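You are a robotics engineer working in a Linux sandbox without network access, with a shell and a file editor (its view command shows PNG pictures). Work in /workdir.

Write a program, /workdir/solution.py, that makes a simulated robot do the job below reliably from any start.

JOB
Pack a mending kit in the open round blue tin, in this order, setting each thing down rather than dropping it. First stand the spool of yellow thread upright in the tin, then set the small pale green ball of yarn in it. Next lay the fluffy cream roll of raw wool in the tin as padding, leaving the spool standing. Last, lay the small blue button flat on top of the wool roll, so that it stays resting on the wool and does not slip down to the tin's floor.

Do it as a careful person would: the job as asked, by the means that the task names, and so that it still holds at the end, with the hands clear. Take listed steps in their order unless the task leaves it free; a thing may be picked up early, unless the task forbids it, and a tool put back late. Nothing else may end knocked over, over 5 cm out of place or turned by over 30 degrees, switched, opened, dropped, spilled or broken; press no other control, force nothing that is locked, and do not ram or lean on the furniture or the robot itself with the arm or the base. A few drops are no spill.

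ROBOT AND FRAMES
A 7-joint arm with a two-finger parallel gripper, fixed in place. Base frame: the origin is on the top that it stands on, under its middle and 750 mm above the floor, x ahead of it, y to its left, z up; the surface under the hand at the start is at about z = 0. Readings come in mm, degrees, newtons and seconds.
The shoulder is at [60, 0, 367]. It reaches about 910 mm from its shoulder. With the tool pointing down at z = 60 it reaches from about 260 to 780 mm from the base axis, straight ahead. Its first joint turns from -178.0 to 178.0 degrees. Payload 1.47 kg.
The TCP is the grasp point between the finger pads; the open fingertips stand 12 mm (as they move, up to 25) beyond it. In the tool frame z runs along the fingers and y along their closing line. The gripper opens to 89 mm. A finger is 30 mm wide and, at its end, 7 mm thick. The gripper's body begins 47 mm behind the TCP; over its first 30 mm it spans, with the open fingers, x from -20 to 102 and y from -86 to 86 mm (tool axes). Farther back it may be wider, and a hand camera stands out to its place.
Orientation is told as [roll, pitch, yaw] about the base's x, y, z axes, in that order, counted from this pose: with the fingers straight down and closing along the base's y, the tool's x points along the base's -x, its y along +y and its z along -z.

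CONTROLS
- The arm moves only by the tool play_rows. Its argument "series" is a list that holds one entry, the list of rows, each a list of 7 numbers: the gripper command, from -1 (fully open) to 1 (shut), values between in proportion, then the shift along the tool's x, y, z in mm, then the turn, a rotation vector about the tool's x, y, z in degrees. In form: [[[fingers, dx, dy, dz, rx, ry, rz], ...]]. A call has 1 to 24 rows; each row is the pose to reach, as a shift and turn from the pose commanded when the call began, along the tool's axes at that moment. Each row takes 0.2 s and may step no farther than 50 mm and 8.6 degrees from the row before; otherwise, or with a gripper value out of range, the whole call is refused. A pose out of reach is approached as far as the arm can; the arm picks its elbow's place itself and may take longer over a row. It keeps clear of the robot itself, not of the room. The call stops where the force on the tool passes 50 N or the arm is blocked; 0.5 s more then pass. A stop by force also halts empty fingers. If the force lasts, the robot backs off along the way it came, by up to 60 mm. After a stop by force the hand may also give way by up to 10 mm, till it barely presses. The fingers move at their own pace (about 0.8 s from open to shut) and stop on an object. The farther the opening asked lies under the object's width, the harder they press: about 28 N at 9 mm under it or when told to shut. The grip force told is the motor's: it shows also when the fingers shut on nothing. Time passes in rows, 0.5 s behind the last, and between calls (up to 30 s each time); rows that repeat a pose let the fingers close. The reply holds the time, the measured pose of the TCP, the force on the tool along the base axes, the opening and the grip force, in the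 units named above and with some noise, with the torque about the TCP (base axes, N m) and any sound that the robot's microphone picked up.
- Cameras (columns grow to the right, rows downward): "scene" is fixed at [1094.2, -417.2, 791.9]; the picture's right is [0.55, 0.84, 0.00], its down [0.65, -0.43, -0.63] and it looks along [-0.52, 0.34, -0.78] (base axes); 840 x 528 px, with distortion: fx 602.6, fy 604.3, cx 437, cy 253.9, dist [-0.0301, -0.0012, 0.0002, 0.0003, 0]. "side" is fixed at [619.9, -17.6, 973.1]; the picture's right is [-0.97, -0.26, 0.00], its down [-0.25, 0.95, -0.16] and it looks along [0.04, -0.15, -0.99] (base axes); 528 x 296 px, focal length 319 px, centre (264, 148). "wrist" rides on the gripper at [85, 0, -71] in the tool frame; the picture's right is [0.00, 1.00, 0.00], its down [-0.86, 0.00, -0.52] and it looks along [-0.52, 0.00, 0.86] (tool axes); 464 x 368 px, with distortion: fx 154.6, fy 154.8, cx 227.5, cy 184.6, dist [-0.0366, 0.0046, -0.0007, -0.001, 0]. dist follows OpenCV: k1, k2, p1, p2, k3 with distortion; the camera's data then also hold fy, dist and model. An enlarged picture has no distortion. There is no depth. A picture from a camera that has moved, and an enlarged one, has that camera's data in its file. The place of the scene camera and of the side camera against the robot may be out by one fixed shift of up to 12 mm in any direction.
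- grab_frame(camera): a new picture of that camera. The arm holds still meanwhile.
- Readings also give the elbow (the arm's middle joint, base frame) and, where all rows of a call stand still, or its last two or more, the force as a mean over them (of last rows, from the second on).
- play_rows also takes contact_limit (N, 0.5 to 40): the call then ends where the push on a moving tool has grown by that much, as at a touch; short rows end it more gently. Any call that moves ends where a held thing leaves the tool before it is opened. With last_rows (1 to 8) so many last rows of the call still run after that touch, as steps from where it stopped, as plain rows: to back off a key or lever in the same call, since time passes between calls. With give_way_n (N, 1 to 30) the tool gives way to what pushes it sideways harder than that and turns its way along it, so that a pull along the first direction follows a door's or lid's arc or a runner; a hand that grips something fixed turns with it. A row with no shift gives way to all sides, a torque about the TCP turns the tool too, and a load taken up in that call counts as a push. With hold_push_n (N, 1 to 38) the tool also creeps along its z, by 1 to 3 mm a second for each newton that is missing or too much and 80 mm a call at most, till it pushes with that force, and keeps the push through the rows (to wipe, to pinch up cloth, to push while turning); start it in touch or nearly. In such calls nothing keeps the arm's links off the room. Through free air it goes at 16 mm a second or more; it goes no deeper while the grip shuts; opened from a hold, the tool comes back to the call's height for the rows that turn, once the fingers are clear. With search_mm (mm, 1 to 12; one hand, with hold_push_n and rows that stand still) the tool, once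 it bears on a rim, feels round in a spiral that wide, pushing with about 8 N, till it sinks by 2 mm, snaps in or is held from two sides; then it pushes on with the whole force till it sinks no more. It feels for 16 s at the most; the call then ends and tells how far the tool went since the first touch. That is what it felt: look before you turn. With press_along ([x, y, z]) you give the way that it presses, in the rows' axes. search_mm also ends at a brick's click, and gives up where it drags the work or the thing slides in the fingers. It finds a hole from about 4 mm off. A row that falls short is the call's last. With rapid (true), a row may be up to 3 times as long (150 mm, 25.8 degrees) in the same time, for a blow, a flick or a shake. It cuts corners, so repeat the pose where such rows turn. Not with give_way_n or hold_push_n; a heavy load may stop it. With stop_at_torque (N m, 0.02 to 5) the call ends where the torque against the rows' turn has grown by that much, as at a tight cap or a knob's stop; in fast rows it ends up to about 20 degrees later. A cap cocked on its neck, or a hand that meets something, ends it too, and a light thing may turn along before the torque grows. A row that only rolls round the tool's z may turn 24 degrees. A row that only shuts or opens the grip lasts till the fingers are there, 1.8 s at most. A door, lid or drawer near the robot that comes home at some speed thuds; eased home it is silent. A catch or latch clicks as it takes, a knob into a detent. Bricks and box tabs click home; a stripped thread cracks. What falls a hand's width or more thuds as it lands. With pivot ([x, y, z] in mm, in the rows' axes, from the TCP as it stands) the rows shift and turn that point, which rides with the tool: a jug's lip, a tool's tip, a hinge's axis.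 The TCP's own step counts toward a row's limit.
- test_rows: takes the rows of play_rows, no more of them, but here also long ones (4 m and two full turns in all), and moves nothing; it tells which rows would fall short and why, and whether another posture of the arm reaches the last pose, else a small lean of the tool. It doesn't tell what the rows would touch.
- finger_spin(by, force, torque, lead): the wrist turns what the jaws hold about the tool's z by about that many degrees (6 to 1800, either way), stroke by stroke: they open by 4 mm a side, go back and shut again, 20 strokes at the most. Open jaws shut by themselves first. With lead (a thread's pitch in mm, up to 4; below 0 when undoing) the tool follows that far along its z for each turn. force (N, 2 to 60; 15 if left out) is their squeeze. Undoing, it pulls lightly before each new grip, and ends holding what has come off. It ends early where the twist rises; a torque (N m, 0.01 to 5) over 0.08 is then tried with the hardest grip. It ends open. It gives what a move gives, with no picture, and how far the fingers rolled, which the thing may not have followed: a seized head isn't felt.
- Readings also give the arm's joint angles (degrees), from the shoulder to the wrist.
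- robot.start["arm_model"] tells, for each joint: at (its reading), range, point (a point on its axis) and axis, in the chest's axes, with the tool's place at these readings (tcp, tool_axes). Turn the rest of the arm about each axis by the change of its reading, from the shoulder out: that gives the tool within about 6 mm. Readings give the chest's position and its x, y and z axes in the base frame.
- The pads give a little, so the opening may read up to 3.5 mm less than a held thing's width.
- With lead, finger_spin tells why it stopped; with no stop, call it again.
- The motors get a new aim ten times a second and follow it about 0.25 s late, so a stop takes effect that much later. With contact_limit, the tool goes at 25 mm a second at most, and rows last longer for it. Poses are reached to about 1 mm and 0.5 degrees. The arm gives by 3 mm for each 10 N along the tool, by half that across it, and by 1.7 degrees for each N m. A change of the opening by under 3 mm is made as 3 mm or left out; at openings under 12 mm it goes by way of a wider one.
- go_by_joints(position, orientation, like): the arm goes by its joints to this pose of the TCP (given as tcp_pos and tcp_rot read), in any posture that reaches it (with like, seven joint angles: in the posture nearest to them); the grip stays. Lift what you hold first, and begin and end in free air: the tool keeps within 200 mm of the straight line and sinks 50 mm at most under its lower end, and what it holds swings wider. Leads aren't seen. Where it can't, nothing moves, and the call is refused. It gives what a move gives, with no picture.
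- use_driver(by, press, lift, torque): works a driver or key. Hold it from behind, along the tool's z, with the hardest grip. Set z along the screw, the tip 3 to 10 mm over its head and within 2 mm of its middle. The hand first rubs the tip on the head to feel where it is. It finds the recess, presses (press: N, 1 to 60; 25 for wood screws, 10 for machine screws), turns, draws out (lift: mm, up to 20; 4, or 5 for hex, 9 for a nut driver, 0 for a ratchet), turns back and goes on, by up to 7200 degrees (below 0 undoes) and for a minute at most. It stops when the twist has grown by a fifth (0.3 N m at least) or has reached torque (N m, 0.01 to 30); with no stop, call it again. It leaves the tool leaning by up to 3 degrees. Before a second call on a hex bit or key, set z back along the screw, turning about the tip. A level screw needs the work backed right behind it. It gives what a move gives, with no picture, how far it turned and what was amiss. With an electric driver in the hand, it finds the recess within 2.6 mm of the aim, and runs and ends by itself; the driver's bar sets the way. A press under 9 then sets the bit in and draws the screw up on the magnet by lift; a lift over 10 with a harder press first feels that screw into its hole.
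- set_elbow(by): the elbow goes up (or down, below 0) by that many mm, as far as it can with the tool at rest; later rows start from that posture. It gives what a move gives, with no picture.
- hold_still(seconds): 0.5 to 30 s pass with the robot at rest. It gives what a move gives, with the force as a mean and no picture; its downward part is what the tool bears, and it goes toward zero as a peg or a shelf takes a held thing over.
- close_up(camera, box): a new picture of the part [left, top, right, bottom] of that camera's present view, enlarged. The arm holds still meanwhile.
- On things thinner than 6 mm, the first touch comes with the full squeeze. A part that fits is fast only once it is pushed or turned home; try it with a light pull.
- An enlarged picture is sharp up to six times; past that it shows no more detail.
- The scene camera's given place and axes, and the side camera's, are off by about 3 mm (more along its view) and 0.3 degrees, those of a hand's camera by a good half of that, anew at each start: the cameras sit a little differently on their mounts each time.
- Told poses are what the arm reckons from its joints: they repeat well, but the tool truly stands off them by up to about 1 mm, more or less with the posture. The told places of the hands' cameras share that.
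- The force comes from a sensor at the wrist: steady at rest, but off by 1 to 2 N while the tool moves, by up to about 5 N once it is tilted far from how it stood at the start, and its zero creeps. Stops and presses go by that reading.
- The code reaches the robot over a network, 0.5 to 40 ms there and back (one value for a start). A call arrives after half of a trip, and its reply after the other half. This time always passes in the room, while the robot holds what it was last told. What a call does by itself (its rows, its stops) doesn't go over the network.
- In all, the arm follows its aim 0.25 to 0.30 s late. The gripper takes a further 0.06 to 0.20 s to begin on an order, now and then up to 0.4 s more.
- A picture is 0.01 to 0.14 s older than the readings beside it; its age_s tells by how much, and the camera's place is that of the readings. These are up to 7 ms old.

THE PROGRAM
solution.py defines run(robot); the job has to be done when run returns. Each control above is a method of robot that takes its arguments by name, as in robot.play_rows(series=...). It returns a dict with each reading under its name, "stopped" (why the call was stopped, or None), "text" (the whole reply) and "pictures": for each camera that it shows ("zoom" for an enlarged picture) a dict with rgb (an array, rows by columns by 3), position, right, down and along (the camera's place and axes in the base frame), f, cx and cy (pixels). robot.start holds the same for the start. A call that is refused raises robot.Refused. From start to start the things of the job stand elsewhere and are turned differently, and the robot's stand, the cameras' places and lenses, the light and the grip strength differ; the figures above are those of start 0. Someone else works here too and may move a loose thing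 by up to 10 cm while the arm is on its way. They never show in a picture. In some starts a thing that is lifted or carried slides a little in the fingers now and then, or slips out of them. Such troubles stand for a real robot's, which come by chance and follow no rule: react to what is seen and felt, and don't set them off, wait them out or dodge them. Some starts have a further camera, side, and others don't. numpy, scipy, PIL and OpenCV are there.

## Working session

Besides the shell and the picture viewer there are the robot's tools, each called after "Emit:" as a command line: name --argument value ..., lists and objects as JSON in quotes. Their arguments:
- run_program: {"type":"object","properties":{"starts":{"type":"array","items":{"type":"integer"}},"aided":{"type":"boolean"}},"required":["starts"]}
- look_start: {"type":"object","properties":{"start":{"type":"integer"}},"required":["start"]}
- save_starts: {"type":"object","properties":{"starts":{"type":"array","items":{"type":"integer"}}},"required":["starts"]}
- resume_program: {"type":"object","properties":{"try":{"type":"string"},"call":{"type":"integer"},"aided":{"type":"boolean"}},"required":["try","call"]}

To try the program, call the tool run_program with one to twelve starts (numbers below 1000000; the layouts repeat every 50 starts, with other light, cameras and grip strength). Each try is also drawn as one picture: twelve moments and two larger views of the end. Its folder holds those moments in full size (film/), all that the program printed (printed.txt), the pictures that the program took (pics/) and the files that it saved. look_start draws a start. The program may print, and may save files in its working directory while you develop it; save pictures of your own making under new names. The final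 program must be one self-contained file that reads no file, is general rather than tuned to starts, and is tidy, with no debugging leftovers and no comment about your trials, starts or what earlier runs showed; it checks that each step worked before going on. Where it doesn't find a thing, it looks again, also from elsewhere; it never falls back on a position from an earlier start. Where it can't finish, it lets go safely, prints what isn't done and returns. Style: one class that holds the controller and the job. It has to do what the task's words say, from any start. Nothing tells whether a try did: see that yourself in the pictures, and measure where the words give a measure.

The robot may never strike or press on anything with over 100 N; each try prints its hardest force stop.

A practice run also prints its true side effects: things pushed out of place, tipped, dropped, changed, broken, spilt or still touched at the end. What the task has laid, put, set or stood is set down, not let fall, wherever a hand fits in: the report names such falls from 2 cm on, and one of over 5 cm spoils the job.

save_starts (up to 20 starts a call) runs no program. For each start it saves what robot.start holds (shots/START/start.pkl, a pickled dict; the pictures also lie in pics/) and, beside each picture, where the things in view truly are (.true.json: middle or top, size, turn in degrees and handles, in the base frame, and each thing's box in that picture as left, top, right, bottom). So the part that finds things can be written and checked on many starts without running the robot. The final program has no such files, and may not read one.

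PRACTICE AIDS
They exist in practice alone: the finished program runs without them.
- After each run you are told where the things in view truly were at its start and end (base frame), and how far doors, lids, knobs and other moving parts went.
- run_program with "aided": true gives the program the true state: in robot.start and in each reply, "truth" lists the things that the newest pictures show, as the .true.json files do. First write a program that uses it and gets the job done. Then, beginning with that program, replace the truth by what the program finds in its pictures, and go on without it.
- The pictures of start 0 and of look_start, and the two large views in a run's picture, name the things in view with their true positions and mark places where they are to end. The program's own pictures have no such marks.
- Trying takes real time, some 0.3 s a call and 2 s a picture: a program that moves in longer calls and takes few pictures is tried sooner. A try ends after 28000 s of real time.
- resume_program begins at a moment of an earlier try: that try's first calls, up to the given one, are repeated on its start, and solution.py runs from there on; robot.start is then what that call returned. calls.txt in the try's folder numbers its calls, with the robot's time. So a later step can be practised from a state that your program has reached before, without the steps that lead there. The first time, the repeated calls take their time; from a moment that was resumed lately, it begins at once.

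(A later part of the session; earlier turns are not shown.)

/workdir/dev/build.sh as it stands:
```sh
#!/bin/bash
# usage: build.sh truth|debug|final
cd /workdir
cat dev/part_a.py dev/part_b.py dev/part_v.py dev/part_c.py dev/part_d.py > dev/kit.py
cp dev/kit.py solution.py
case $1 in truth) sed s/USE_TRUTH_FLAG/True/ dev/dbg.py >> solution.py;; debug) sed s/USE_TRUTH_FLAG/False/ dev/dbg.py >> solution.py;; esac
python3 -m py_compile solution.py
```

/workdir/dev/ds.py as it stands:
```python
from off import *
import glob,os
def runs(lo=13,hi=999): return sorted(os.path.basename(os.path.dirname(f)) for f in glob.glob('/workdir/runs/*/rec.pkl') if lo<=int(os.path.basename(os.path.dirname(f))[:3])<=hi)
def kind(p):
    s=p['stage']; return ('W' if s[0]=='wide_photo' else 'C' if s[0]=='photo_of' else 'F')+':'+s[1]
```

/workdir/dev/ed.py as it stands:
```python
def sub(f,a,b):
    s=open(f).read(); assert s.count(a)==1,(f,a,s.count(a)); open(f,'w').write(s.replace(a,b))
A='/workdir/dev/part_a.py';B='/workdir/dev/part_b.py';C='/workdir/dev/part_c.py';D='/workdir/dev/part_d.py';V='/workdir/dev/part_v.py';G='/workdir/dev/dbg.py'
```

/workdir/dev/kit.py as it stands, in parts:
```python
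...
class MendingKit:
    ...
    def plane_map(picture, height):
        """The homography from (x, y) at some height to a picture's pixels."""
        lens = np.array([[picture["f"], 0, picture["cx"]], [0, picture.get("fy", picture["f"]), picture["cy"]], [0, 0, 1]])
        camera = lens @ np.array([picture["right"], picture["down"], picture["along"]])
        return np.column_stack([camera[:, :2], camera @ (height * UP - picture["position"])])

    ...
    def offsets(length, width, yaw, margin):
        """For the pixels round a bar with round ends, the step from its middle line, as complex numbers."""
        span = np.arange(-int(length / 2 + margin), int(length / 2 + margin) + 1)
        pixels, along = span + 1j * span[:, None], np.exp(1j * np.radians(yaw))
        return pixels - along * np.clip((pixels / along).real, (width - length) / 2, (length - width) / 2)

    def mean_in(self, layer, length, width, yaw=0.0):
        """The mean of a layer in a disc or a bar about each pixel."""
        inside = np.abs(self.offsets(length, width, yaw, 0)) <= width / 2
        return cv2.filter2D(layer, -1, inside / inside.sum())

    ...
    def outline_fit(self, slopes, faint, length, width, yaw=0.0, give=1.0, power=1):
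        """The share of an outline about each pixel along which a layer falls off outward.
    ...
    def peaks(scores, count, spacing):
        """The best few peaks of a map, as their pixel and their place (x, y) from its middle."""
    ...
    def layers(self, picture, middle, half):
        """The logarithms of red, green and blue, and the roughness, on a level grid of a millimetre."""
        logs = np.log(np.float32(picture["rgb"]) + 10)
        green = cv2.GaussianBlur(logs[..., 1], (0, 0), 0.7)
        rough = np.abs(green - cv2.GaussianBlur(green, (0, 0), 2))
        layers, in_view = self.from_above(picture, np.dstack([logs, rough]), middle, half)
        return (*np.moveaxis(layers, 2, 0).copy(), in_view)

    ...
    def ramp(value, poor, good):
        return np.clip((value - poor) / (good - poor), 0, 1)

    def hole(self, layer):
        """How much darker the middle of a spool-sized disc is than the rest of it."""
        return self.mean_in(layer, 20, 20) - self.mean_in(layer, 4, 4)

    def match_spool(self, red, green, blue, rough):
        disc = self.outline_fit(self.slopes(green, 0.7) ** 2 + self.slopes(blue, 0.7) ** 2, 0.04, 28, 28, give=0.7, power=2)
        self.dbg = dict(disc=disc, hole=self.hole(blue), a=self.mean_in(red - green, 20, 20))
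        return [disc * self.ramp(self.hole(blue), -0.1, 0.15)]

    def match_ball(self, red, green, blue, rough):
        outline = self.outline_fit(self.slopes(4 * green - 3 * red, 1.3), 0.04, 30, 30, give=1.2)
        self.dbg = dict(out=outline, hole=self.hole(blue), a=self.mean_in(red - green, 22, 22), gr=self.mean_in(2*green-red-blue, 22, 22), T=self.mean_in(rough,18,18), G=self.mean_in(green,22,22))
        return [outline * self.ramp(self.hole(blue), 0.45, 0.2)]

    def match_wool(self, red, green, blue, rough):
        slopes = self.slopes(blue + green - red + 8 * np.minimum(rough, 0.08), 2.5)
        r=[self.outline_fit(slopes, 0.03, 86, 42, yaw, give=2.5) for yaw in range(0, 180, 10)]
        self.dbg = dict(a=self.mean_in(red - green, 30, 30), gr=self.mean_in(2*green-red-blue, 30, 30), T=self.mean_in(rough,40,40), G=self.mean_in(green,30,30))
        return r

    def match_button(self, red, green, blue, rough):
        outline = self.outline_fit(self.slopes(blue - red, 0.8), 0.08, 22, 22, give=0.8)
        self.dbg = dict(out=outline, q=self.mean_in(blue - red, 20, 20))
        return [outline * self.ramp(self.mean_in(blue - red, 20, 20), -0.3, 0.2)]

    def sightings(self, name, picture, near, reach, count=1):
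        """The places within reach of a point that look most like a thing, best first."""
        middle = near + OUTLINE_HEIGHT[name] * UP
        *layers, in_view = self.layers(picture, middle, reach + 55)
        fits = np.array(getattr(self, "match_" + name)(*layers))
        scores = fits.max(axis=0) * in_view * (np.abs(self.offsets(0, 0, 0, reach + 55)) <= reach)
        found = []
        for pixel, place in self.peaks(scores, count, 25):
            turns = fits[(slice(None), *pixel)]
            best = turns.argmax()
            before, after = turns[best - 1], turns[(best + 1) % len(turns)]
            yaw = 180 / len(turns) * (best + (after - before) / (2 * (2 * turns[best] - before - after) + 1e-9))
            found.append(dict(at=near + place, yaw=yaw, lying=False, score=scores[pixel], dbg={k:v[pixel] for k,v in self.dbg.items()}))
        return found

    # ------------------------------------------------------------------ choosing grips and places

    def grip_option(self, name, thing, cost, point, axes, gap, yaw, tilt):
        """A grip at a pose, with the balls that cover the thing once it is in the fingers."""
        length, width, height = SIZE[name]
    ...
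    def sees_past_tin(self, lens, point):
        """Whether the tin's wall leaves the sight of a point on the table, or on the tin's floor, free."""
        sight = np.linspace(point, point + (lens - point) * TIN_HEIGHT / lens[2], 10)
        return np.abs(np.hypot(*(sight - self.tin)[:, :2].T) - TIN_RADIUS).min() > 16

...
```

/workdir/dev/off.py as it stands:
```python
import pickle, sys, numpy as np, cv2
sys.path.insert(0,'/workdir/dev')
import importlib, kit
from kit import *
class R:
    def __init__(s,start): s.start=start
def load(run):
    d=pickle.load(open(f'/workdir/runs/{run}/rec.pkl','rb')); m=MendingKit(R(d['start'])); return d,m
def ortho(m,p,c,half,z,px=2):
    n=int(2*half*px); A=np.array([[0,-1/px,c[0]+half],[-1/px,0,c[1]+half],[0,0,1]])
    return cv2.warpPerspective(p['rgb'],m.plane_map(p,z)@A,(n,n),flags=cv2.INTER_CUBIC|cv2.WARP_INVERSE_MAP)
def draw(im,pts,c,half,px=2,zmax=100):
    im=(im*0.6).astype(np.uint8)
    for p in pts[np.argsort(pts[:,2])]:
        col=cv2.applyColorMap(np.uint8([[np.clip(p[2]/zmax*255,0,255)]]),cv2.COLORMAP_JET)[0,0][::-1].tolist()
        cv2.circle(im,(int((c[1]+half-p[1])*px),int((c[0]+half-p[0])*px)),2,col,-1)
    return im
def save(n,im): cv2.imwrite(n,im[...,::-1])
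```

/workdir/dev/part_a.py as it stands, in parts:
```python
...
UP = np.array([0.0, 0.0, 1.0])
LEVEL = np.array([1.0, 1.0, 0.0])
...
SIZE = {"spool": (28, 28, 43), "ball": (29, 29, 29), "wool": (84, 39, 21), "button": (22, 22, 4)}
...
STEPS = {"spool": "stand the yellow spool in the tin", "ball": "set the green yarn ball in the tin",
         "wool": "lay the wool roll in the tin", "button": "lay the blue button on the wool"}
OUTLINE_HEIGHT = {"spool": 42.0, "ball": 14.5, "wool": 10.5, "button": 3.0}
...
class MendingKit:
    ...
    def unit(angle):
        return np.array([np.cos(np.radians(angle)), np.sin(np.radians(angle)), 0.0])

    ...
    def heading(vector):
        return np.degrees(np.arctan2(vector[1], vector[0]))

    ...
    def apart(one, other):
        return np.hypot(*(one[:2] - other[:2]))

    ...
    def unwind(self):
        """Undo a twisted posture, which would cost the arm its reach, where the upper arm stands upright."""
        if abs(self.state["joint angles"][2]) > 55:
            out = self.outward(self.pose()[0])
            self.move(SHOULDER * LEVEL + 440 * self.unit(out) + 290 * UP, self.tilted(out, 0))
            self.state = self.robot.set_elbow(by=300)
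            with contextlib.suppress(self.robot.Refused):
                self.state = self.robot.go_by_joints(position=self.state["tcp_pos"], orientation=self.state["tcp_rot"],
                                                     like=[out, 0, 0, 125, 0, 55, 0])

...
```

View /workdir/dev/m1.png

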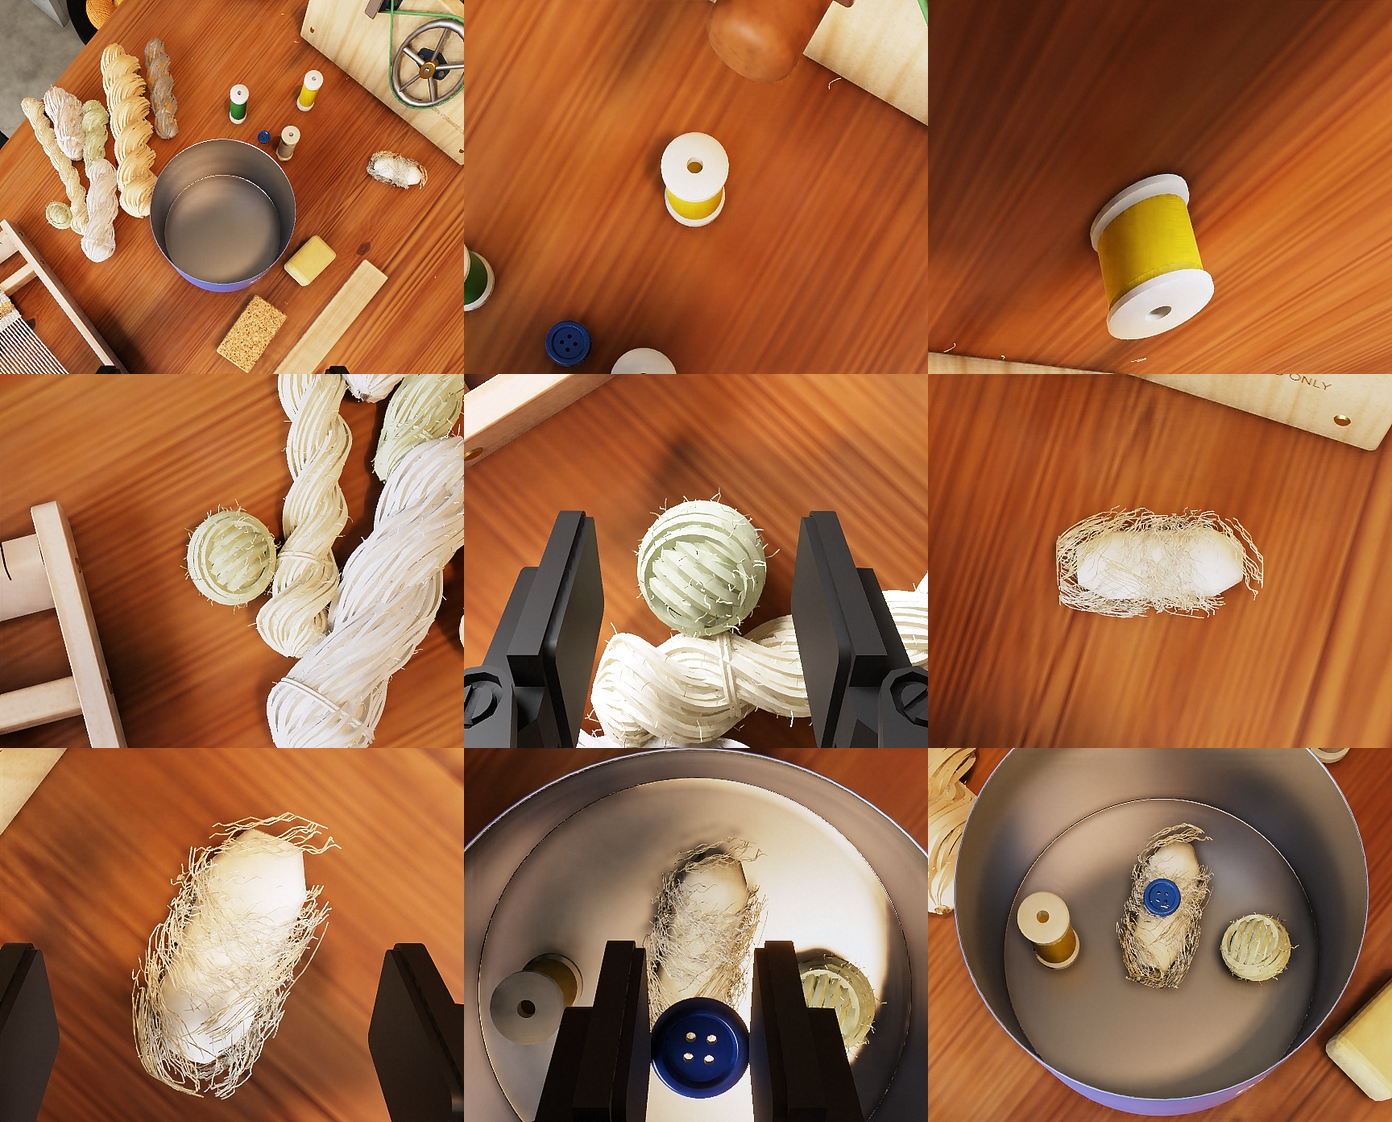

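```bash
cd /workdir && python3 - <<'E'
import sys; sys.path.insert(0,'dev')
from ed import *
sub(V,"0.04, 30, 30, give=1.2)","0.04, 41, 41, give=1.2)")
sub(V,"0.03, 86, 42, yaw, give=2.5)","0.03, 97, 48, yaw, give=2.5)")
E
dev/build.sh truth; cd dev; (python3 e3.py ball > o1.txt &  python3 e3.py wool > o2.txt; wait); cut -c1-260 o1.txt o2.txt
```

```text
ball score err across yaw rank ['out', 'hole', 'a', 'gr', 'T', 'G']
W:find_tin 12 min [ 0.54  3.03  0.    0.    0.    0.54 -0.1   0.01  0.1   0.02  5.17] 
     med [ 0.57  4.6   0.    0.    1.5   0.57 -0.06  0.05  0.17  0.04  5.36] max [0.61 6.06 0.   0.   3.   0.61 0.02 0.09 0.29 0.08 5.44] 
     false top [ 0.67  0.67 -0.01  0.07 -0.01  0.01  5.49] med 0.62
W:study 21 min [ 0.67  1.09  0.    0.    0.    0.67 -0.06 -0.01  0.09  0.01  5.27] 
     med [ 0.71  2.45  0.    0.    0.    0.71 -0.    0.03  0.15  0.03  5.38] max [0.75 4.35 0.   0.   0.   0.75 0.04 0.07 0.27 0.06 5.48] 
     false top [ 0.61  0.61 -0.05  0.06  0.19  0.06  5.19] med 0.55
C:study 21 min [ 0.74  0.9   0.    0.    0.    0.74 -0.07 -0.01  0.12  0.01  5.24] 
     med [ 0.76  2.28  0.    0.    0.    0.76 -0.    0.03  0.17  0.03  5.31] max [0.79 4.19 0.   0.   0.   0.79 0.06 0.07 0.28 0.07 5.48] 
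     false top [ 0.43  0.43 -0.02  0.06 -0.01  0.07  5.38] med 0.4
C:pick 21 min [ 0.71  1.16  0.    0.    0.    0.71 -0.18 -0.04  0.1   0.02  5.09] 
     med [ 0.75  3.25  0.    0.    0.    0.75 -0.04  0.01  0.15  0.04  5.33] max [0.79 4.91 0.   0.   0.   0.79 0.16 0.06 0.32 0.07 5.44] 
     false top [0.34 0.35 0.21 0.12 0.14 0.09 4.97] med 0.29
C:inspect 57 min [ 0.61  0.47  0.    0.    0.    0.61 -0.16  0.02  0.14  0.02  5.08] 
     med [ 0.74  2.31  0.    0.    0.    0.74 -0.09  0.05  0.23  0.04  5.24] max [0.79 4.15 0.   0.   0.   0.79 0.07 0.1  0.32 0.09 5.46] 
     false top [ 0.55  0.55  0.04  0.   -0.04  0.06  5.06] med 0.39
missed [('013_start25', 0, 'W:find_tin'), ('013_start6', 0, 'W:find_tin'), ('013_start8', 0, 'W:find_tin'), ('014_start27', 0, 'W:find_tin'), ('014_start33', 0, 'W:find_tin'), ('014_start36', 0, 'W:find_tin'), ('014_start6', 0, 'W:find_tin'), ('015_start14', 0
wool score err across yaw rank ['a', 'gr', 'T', 'G']
W:find_tin 22 min [0.67 0.68 0.05 0.09 0.   0.02 0.02 0.02 4.88] 
     med [0.72 4.46 1.78 3.54 0.   0.07 0.04 0.03 5.33] max [0.79 9.27 3.33 6.54 0.   0.12 0.14 0.06 5.46] 
     false top [0.6  0.13 0.43 0.01 5.22] med 0.57
W:study 28 min [0.68 0.29 0.27 0.09 0.   0.03 0.03 0.02 5.08] 
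     med [0.71 2.72 1.34 0.75 0.   0.07 0.06 0.03 5.31] max [0.77 6.4  2.19 6.09 0.   0.13 0.15 0.05 5.47] 
     false top [0.55 0.16 0.09 0.01 5.02] med 0.46
C:study 28 min [0.66 0.68 0.06 0.06 0.   0.03 0.03 0.02 5.15] 
     med [0.71 2.27 1.28 0.85 0.   0.07 0.05 0.04 5.3 ] max [0.76 4.34 2.82 8.28 0.   0.1  0.16 0.06 5.53] 
     false top [0.47 0.05 0.02 0.04 5.34] med 0.39
C:pick 23 min [0.57 0.81 0.02 0.07 0.   0.03 0.01 0.04 4.76] 
     med [0.71 2.92 1.   1.12 0.   0.09 0.07 0.06 5.11] max [0.77 9.15 2.36 6.96 0.   0.17 0.17 0.09 5.41] 
     false top [0.78 0.12 0.04 0.07 5.22] med 0.4
C:inspect 28 min [ 0.4   0.34  0.03  1.02  0.   -0.29 -0.06  0.03  4.48] 
     med [0.49 3.34 0.64 2.89 0.   0.08 0.04 0.07 5.03] max [0.55 7.32 4.45 6.58 3.   0.14 0.16 0.11 5.4 ] 
     false top [0.52 0.12 0.06 0.08 4.56] med 0.43
C:follow_wool 1 min [0.34 4.89 4.44 5.7  2.   0.09 0.04 0.06 5.18] 
     med [0.34 4.89 4.44 5.7  2.   0.09 0.04 0.06 5.18] max [0.34 4.89 4.44 5.7  2.   0.09 0.04 0.06 5.18] 
     false top [ 0.59 -0.02  0.03  0.02  5.56] med 0.51
missed [('013_start15', 30, 'C:inspect'), ('013_start15', 39, 'C:follow_wool'), ('013_start15', 41, 'C:inspect'), ('013_start20', 67, 'C:follow_wool'), ('013_start25', 47, 'C:follow_wool'), ('013_start4', 38, 'C:inspect'), ('013_start4', 47, 'C:follow_wool'), 
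```

```bash
cd /workdir/dev && cat > v5.py <<'E'
from ds import *
rows=[]
for r in ['013_start15','013_start4','013_start20','015_start10','015_start37','014_start6']:
    d,m=load(r)
    p=[p for p in d['pics'] if kind(p)=='C:inspect' and p['item']=='wool'][-1]
    c=np.array(p['truth']['wool']['centre'],float)
    R,G,B,T,v=m.layers(p,c,90)
    rgb=np.clip(np.exp(np.dstack([R,G,B]))-10,0,255)
    g=lambda x,lo,hi: np.repeat(np.clip((x-lo)/(hi-lo),0,1)[...,None]*255,3,2)
    rows.append(np.vstack([rgb,g(T,0,0.1),g(np.log(T+0.003),-5.5,-2),g(G-R,-0.7,0.1)]))
save('m1.png',cv2.resize(np.uint8(np.hstack(rows)),None,fx=1.3,fy=1.3))
E
python3 v5.py
```

```text
(no output)
```

View /workdir/dev/m1.png

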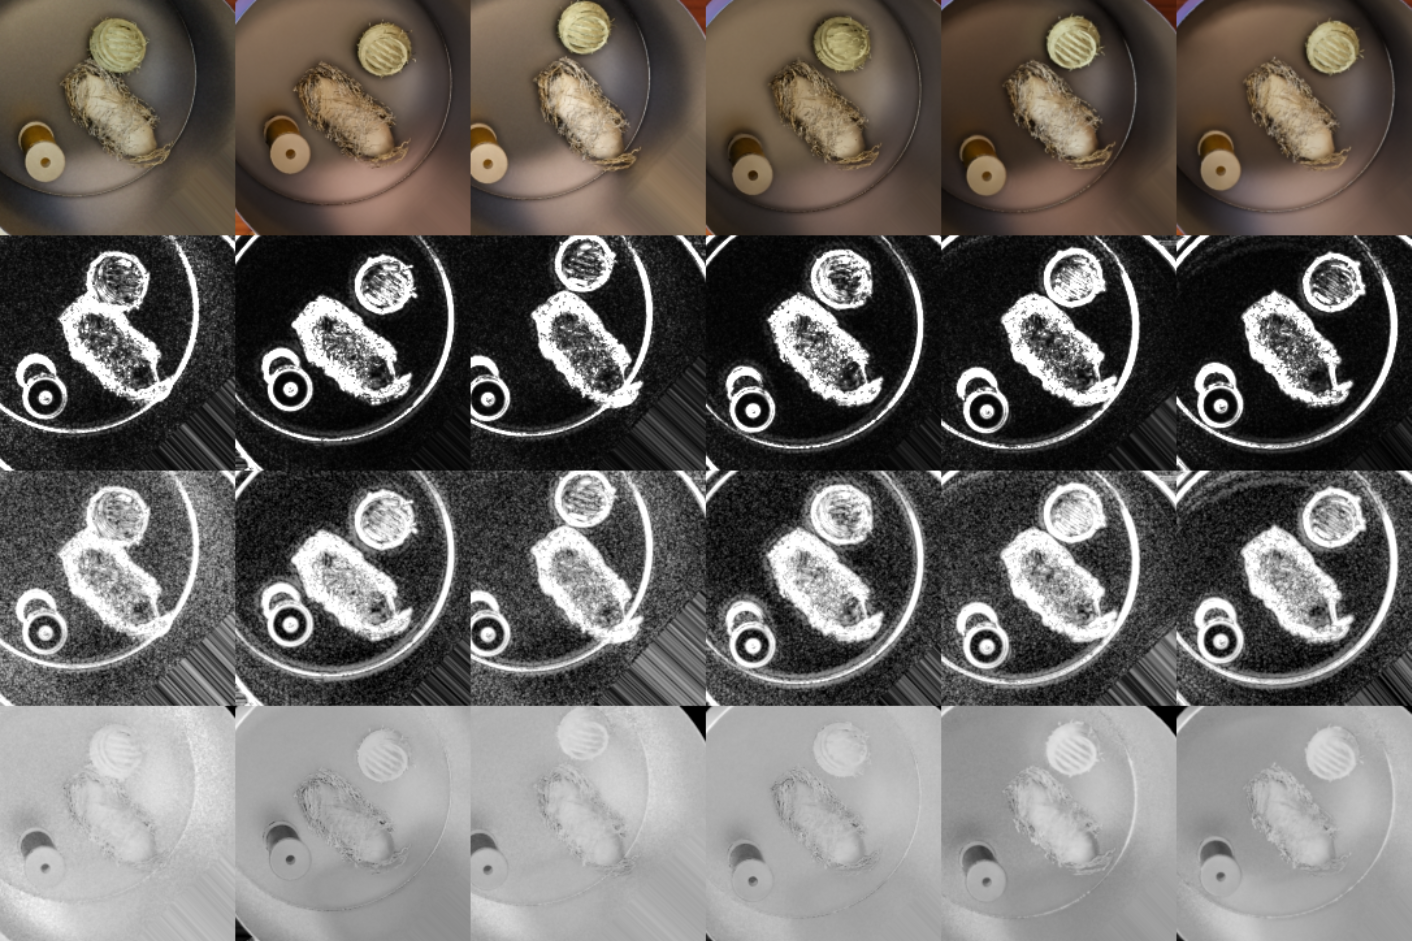

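```bash
cd /workdir/dev && cat > cache.py <<'E'
from ds import *
out=[]
def proj(p,x):
    d=x-p['position']; z=d@p['along']; return np.array([p['cx']+p['f']*(d@p['right'])/z,p['cy']+p['f']*(d@p['down'])/z])
for r in runs():
    d,m=load(r)
    for p in d['pics']:
        k=kind(p)
        if 'tin' not in p['truth']: continue
        for name in STEPS:
            if p['held']==name or name not in p['truth']: continue
            T=p['truth'][name]; c=np.array(T['centre'],float); z=c[2]-SIZE[name][2]/2; z=0 if z<2 else 4 if z<8 else 25
            t=c*LEVEL+z*UP; m.tin=np.array(p['truth']['tin']['centre'])*LEVEL; intin=z>0
            if k=='W:find_tin': near,reach=m.tin,400
            elif k=='C:inspect' and intin: near,reach=m.tin+z*UP,90
            elif k=='C:study' and p['item']==name: near,reach=t,80
            elif k=='C:pick' and p['item']==name: near,reach=t,30
            elif k=='W:study' and p['item']==name: near,reach=t,250
            else: continue
            u=proj(p,c)
            if not(15<u[0]<449 and 15<u[1]<359) or not m.sees_past_tin(p['position'],t+(10*UP if intin else 0)) and not intin: continue
            out.append(dict(run=r,k=k,name=name,p=p,t=t,yaw=T.get('yaw',0),near=near,reach=reach,tin=m.tin))
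pickle.dump(out,open('/workdir/dev/cache.pkl','wb')); print(len(out))
E
python3 cache.py
cat > e4.py <<'E'
from ds import *
import collections
C=pickle.load(open('/workdir/dev/cache.pkl','rb'))
np.set_printoptions(precision=2,suppress=True,linewidth=200)
def ev(cls,name,kinds=None,show=False,tol=10):
    m=cls(R({})); m.dbg={}; S=collections.defaultdict(list); F=collections.defaultdict(list); bad=collections.defaultdict(list)
    for c in C:
        if c['name']!=name or kinds and c['k'] not in kinds: continue
        k=c['k']; t=c['t']; m.tin=c['tin']
        f=m.sightings(name,c['p'],c['near'],c['reach'],3); hit=[x for x in f if m.apart(x['at'],t)<tol]
        if hit:
            x=hit[0]; e=x['at']-t; ye=(x['yaw']-c['yaw']+90)%180-90 if name=='wool' else 0
            ax=c['yaw'] if name=='wool' else m.heading(t-c['p']['position'])
            S[k].append([x['score'],e@m.unit(ax),e@m.unit(ax+90),ye,[id(y) for y in f].index(id(x)),*x.get('dbg',{}).values()])
        else: bad[k].append((c['run'],c['p']['idx']))
        o=[x for x in f if m.apart(x['at'],t)>=tol+5]
        if o: F[k].append([o[0]['score'],c['run'],c['p']['idx'],np.round(o[0]['at']-t)[:2],np.array(list(o[0].get('dbg',{}).values()))])
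    for k,v in S.items():
        v=np.array(v); f=max(F[k],key=lambda x:x[0]) if F[k] else [0]
        print(f'{k:11s} n={len(v)} miss={len(bad[k])} score {v[:,0].min():.2f}/{np.median(v[:,0]):.2f} false {f[0]:.2f} rank {v[:,4].max():.0f} mean',v[:,1:4].mean(0),'max',np.abs(v[:,1:4]).max(0))
        if show: print('      ',f[1:],bad[k][:4], v[:,5:].min(0), v[:,5:].max(0))
E
cat > x1.py <<'E'
from e4 import *
def mk(wc,wr,cap,L,W,blur,give,wb=0):
    class K(MendingKit):
        def match_wool(self,red,green,blue,rough):
            slopes=self.slopes(wc*(green-red)+wb*blue+wr*np.minimum(rough,cap)/cap,blur)
            return [self.outline_fit(slopes,0.03,L,W,yaw,give=give) for yaw in range(0,180,10)]
    return K
for a in [(2,1,0.1,99,50,2.5,2),(2,1,0.06,101,52,2.5,2),(2,1,0.1,99,50,1.5,2),(1,1,0.1,101,52,2,2)]:
    print(a); ev(mk(*a),'wool',['C:inspect','C:study','C:pick'])
E
time python3 x1.py
```

```text
613
(2, 1, 0.1, 99, 50, 2.5, 2)
C:study     n=28 miss=0 score 0.70/0.73 false 0.41 rank 0 mean [-0.35 -0.65 -1.49] max [3.86 2.62 2.86]
C:pick      n=24 miss=0 score 0.65/0.73 false 0.38 rank 0 mean [-2.51 -0.14 -1.06] max [8.77 2.31 2.33]
C:inspect   n=36 miss=0 score 0.50/0.60 false 0.55 rank 1 mean [-0.27 -0.33 -2.93] max [5.74 3.32 6.55]
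(2, 1, 0.06, 101, 52, 2.5, 2)
C:study     n=28 miss=0 score 0.66/0.68 false 0.44 rank 0 mean [-0.22 -0.72 -2.08] max [4.28 2.81 3.81]
C:pick      n=24 miss=0 score 0.63/0.69 false 0.39 rank 0 mean [-2.15 -0.27 -1.68] max [9.28 2.23 3.94]
C:inspect   n=36 miss=0 score 0.46/0.60 false 0.55 rank 1 mean [-0.53 -0.26 -2.91] max [5.55 3.15 5.58]
(2, 1, 0.1, 99, 50, 1.5, 2)
C:study     n=28 miss=0 score 0.61/0.66 false 0.39 rank 0 mean [-0.12 -0.74 -2.02] max [3.9  2.8  3.57]
C:pick      n=24 miss=0 score 0.56/0.66 false 0.34 rank 0 mean [-2.29 -0.25 -1.45] max [9.47 2.17 3.18]
C:inspect   n=36 miss=0 score 0.44/0.55 false 0.46 rank 0 mean [-0.39 -0.29 -3.15] max [7.09 3.46 7.53]
(1, 1, 0.1, 101, 52, 2, 2)
C:study     n=28 miss=0 score 0.58/0.64 false 0.37 rank 0 mean [-0.22 -0.7  -2.19] max [4.   2.85 3.2 ]
C:pick      n=24 miss=0 score 0.55/0.64 false 0.33 rank 0 mean [-2.05 -0.28 -1.95] max [8.29 2.25 3.05]
C:inspect   n=36 miss=0 score 0.47/0.57 false 0.48 rank 0 mean [-0.11 -0.31 -3.14] max [5.42 3.41 6.58]
real	3m35.931s
user	3m35.866s
sys	0m0.196s
```

```bash
cd /workdir/dev && cat > x1.py <<'E'
from e4 import *
import sys
cv2.setNumThreads(1)
def mk(wc,wr,cap,L,W,blur,give,faint,op):
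    class K(MendingKit):
        def match_wool(self,red,green,blue,rough):
            r=np.minimum(rough,cap)/cap
            if op: r=cv2.medianBlur(np.uint8(255*r),op)/np.float32(255)
            slopes=self.slopes(wc*(green-red)+wr*r,blur)
            return [self.outline_fit(slopes,faint,L,W,yaw,give=give) for yaw in range(0,180,10)]
    return K
sets=[[(2,1,0.1,99,50,2.5,2,0.1,0),(2,1,0.1,97,48,2,2,0.03,11)],[(2,1,0.1,97,48,2,2,0.1,11),(2,1,0.1,97,48,1.5,2,0.06,15)]]
for a in sets[int(sys.argv[1])]:
    print(a); ev(mk(*a),'wool',['C:inspect','C:study'],show=False)
E
time (python3 x1.py 0 > o1.txt & python3 x1.py 1 >o2.txt; wait); cat o1.txt o2.txt
```

```text
(2, 1, 0.1, 99, 50, 2.5, 2, 0.1, 0)
C:study     n=28 miss=0 score 0.48/0.52 false 0.28 rank 0 mean [-0.36 -0.63 -1.71] max [3.7  2.61 2.54]
C:inspect   n=36 miss=0 score 0.30/0.37 false 0.34 rank 1 mean [-0.58 -0.38 -2.83] max [5.8  3.32 6.2 ]
(2, 1, 0.1, 97, 48, 2, 2, 0.03, 11)
C:study     n=28 miss=0 score 0.70/0.74 false 0.38 rank 0 mean [-0.71 -0.46 -0.43] max [3.61 2.39 1.41]
C:inspect   n=36 miss=0 score 0.51/0.61 false 0.57 rank 1 mean [-0.85 -0.14 -1.52] max [5.69 2.93 5.26]
(2, 1, 0.1, 97, 48, 2, 2, 0.1, 11)
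C:study     n=28 miss=0 score 0.49/0.55 false 0.27 rank 0 mean [-0.67 -0.47 -0.75] max [3.38 2.45 1.84]
C:inspect   n=36 miss=0 score 0.32/0.39 false 0.36 rank 1 mean [-0.79 -0.15 -1.57] max [6.2  2.97 5.79]
(2, 1, 0.1, 97, 48, 1.5, 2, 0.06, 15)
C:study     n=28 miss=0 score 0.54/0.62 false 0.32 rank 0 mean [-0.64 -0.52 -0.73] max [3.36 2.42 1.8 ]
C:inspect   n=36 miss=0 score 0.41/0.48 false 0.43 rank 0 mean [-0.91 -0.1  -0.99] max [4.6  2.9  4.16]
real	1m45.025s
user	3m20.348s
sys	0m6.948s
```

```bash
cd /workdir && python3 - <<'E'
import sys; sys.path.insert(0,'dev')
from ed import *
s=open(V).read()
i=s.index("    def match_spool"); 
s=s[:i]+'''    def match_spool(self, red, green, blue, rough):
        """A disc with a hole in its middle."""
        disc = self.outline_fit(self.slopes(green, 0.7) ** 2 + self.slopes(blue, 0.7) ** 2, 0.04, 28, 28, give=0.7, power=2)
        return [disc * self.ramp(self.hole(blue), -0.1, 0.15)]

    def match_ball(self, red, green, blue, rough):
        """A pale green disc, which is drawn out where it is seen from the side."""
        slopes = self.slopes(4 * green - 3 * red, 1.3)
        greenish = self.ramp(self.mean_in(2 * green - red - blue, 26, 26), -0.02, 0.08)
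        pale = self.ramp(self.mean_in(green - blue, 26, 26), 0.8, 0.55) * self.ramp(self.mean_in(red - green, 26, 26), 0.3, 0.15)
        return [self.outline_fit(slopes, 0.04, length, 41, yaw, give=1.2) * greenish * pale
                for length, yaw in ((41, 0), (47, 0), (47, 45), (47, 90), (47, 135))]

    def match_wool(self, red, green, blue, rough):
        """A bar that is rougher and less red than what lies around it, at each of eighteen turns."""
        fibres = cv2.medianBlur(np.uint8(255 * self.ramp(rough, 0, 0.1)), 15) / np.float32(255)
        slopes = self.slopes(2 * (green - red) + fibres, 1.5)
        return [self.outline_fit(slopes, 0.04, 97, 48, yaw, give=2) for yaw in range(0, 180, 10)]

    def match_button(self, red, green, blue, rough):
        """A blue disc."""
        outline = self.outline_fit(self.slopes(blue - red, 0.8), 0.08, 22, 22, give=0.8)
        return [outline * self.ramp(self.mean_in(blue - red, 20, 20), -0.3, 0.2)]

    def yellowness(self, picture, points):
        """The strongest yellow that a picture shows at some points."""
        pixels = [self.plane_map(picture, z) @ [x, y, 1] for x, y, z in points]
        colours = [cv2.getRectSubPix(picture["rgb"], (1, 1), pixel[:2] / pixel[2])[0, 0] for pixel in pixels]
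        red, green, blue = np.log(np.float32(colours) + 10).T
        return (np.minimum(red, green) - blue - 1.2 * np.abs(red - green)).max()

    def sightings(self, name, picture, near, reach, count=1):
        """The places within reach of a point that look most like a thing, best first."""
        middle = near + OUTLINE_HEIGHT[name] * UP
        *layers, in_view = self.layers(picture, middle, reach + 55)
        fits = np.array(getattr(self, "match_" + name)(*layers))
        scores = fits.max(axis=0) * in_view * (np.abs(self.offsets(0, 0, 0, reach + 55)) <= reach)
        found = []
        for pixel, place in self.peaks(scores, count, 25):
            turns = fits[(slice(None), *pixel)]
            best = turns.argmax()
            before, after = turns[best - 1], turns[(best + 1) % len(turns)]
            yaw = 180 / len(turns) * (best + (after - before) / (2 * (2 * turns[best] - before - after) + 1e-9))
            at=near+place; front=at+11*self.unit(self.heading(picture["position"]-at))
            found.append(dict(at=near + place, yaw=yaw, lying=False, score=scores[pixel], dbg=dict(y=self.yellowness(picture,[front+z*UP for z in (6,10,14,18,22)]),ang=np.degrees(np.arctan2(self.apart(at,picture['position']),picture['position'][2]-42)))))
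        return found
'''
open(V,'w').write(s)
E
dev/build.sh truth; cd dev; cat > x2.py <<'E'
from e4 import *
import sys
cv2.setNumThreads(1)
for n in sys.argv[1:]:
    print(n); ev(MendingKit,n,show=True)
E
time (python3 x2.py spool ball button > o1.txt & python3 x2.py wool >o2.txt; wait); cat o1.txt o2.txt
```

```text
spool
W:find_tin  n=22 miss=0 score 0.91/0.94 false 0.98 rank 2 mean [-2.46  1.39  0.  ] max [5.9  3.52 0.  ]
       ['013_start4', 0, array([-64., -48.]), array([-0.  , 38.25])] [] [ 1.66 41.49] [ 2.08 45.94]
W:study     n=44 miss=0 score 0.92/0.96 false 0.99 rank 2 mean [-0.73  1.21  0.  ] max [2.43 2.41 0.  ]
       ['014_start13', 16, array([-93., -56.]), array([0.03, 1.67])] [] [ 0.85 19.23] [ 1.85 29.56]
C:study     n=40 miss=0 score 0.94/0.96 false 0.97 rank 2 mean [-1.07  1.01  0.  ] max [2.81 2.13 0.  ]
       ['015_start23', 2, array([-27.,  49.]), array([ 0.32, 23.2 ])] [] [ 1.08 19.18] [ 2.06 24.07]
C:pick      n=28 miss=1 score 0.62/0.96 false 0.36 rank 0 mean [-0.92  0.39  0.  ] max [3.88 1.89 0.  ]
       ['015_start31', 7, array([-22., -20.]), array([ 0. , 42.3])] [('013_start25', 7)] [-0.08  0.99] [ 2.06 57.62]
C:inspect   n=78 miss=0 score 0.83/0.94 false 0.61 rank 0 mean [-0.57  0.39  0.  ] max [2.75 2.64 0.  ]
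       ['015_start37', 20, array([ 60., -88.]), array([ 0.27, 23.04])] [] [ 0.59 23.95] [ 1.63 28.29]
ball
W:find_tin  n=22 miss=0 score 0.56/0.60 false 0.68 rank 2 mean [ 1.   -1.37  0.  ] max [5.45 5.2  0.  ]
       ['013_start15', 0, array([ 322., -306.]), array([ 0.12, 36.49])] [] [ 0.19 39.79] [ 0.38 42.08]
W:study     n=21 miss=0 score 0.67/0.71 false 0.62 rank 0 mean [1.97 1.24 0.  ] max [4.19 3.   0.  ]
       ['015_start23', 11, array([101., -93.]), array([ 0.22, 24.89])] [] [ 0.06 19.77] [ 0.23 20.49]
C:study     n=21 miss=0 score 0.74/0.76 false 0.43 rank 0 mean [1.64 0.92 0.  ] max [4.08 2.43 0.  ]
       ['015_start23', 12, array([ 61., -43.]), array([ 0.1 , 20.89])] [] [ 0.09 19.71] [ 0.29 20.42]
C:pick      n=21 miss=0 score 0.71/0.75 false 0.43 rank 0 mean [-1.93  0.81  0.  ] max [4.78 3.58 0.  ]
       ['015_start14', 17, array([25., -7.]), array([ 0.29, 48.39])] [] [0.04 8.25] [ 0.54 50.91]
C:inspect   n=57 miss=0 score 0.61/0.74 false 0.55 rank 0 mean [-0.45  0.04  0.  ] max [4.15 3.27 0.  ]
       ['015_start37', 30, array([-31.,  34.]), array([ 0.09, 23.45])] [] [ 0.11 21.29] [ 0.43 25.19]
button
W:find_tin  n=17 miss=0 score 0.77/0.80 false 0.41 rank 0 mean [-1.25  1.02  0.  ] max [5.39 3.43 0.  ]
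       ['014_start27', 0, array([-328.,  -10.]), array([-0.6 ,  9.13])] [] [-1.  13.8] [-0.27 45.22]
W:study     n=36 miss=0 score 0.78/0.84 false 0.43 rank 0 mean [0.13 0.57 0.  ] max [2.65 2.6  0.  ]
       ['013_start13', 55, array([-164.,    5.]), array([-0.28, 18.63])] [] [-0.73  2.02] [-0.31 30.15]
C:study     n=34 miss=0 score 0.82/0.88 false 0.32 rank 0 mean [-0.04  0.23  0.  ] max [2.74 2.3  0.  ]
       ['015_start10', 32, array([-45.,  66.]), array([-0.46, 17.41])] [] [-1.44  1.95] [-0.37 19.99]
C:inspect   n=17 miss=0 score 0.75/0.79 false 0.24 rank 0 mean [-0.86  0.76  0.  ] max [3.21 2.05 0.  ]
       ['014_start33', 41, array([-90., -71.]), array([-0.49,  7.79])] [] [-1.7  22.96] [-0.12 29.77]
C:pick      n=16 miss=0 score 0.77/0.84 false 0.03 rank 0 mean [-1.37 -0.55  0.  ] max [4.57 2.02 0.  ]
       ['015_start36', 37, array([27., 13.]), array([-0.01, 37.76])] [] [-1.39  8.37] [-0.06 64.47]
wool
W:find_tin  n=22 miss=0 score 0.57/0.65 false 0.51 rank 0 mean [-3.57 -0.12  1.7 ] max [8.17 3.4  4.54]
       ['014_start0', 0, array([-134.,  162.]), array([ 0.4 , 24.54])] [] [-0.01 36.07] [ 0.13 45.52]
W:study     n=28 miss=0 score 0.61/0.67 false 0.46 rank 0 mean [-0.84 -0.25  0.03] max [4.63 2.14 2.28]
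       ['013_start15', 21, array([-162.,   49.]), array([ 0.18, 21.66])] [] [ 0.01 19.12] [ 0.13 20.38]
C:study     n=28 miss=0 score 0.61/0.68 false 0.35 rank 0 mean [-0.65 -0.52 -0.6 ] max [3.47 2.38 1.64]
       ['013_start4', 30, array([ -5., -26.]), array([ 0.03, 18.4 ])] [] [ 0.01 19.21] [ 0.17 20.16]
C:pick      n=23 miss=1 score 0.58/0.67 false 0.36 rank 0 mean [-2.45 -0.1  -0.9 ] max [8.   1.95 2.26]
       ['013_start25', 35, array([ 19., -15.]), array([ 0.13, 15.22])] [('015_start14', 27)] [0.01 2.22] [ 0.19 44.85]
C:inspect   n=36 miss=0 score 0.46/0.56 false 0.50 rank 1 mean [-0.88 -0.1  -0.98] max [4.64 2.9  4.21]
       ['014_start13', 56, array([ -6., -30.]), array([ 0.08, 23.86])] [] [-0.27 23.69] [ 0.17 30.46]
real	4m20.222s
user	6m51.113s
sys	0m42.814s
```

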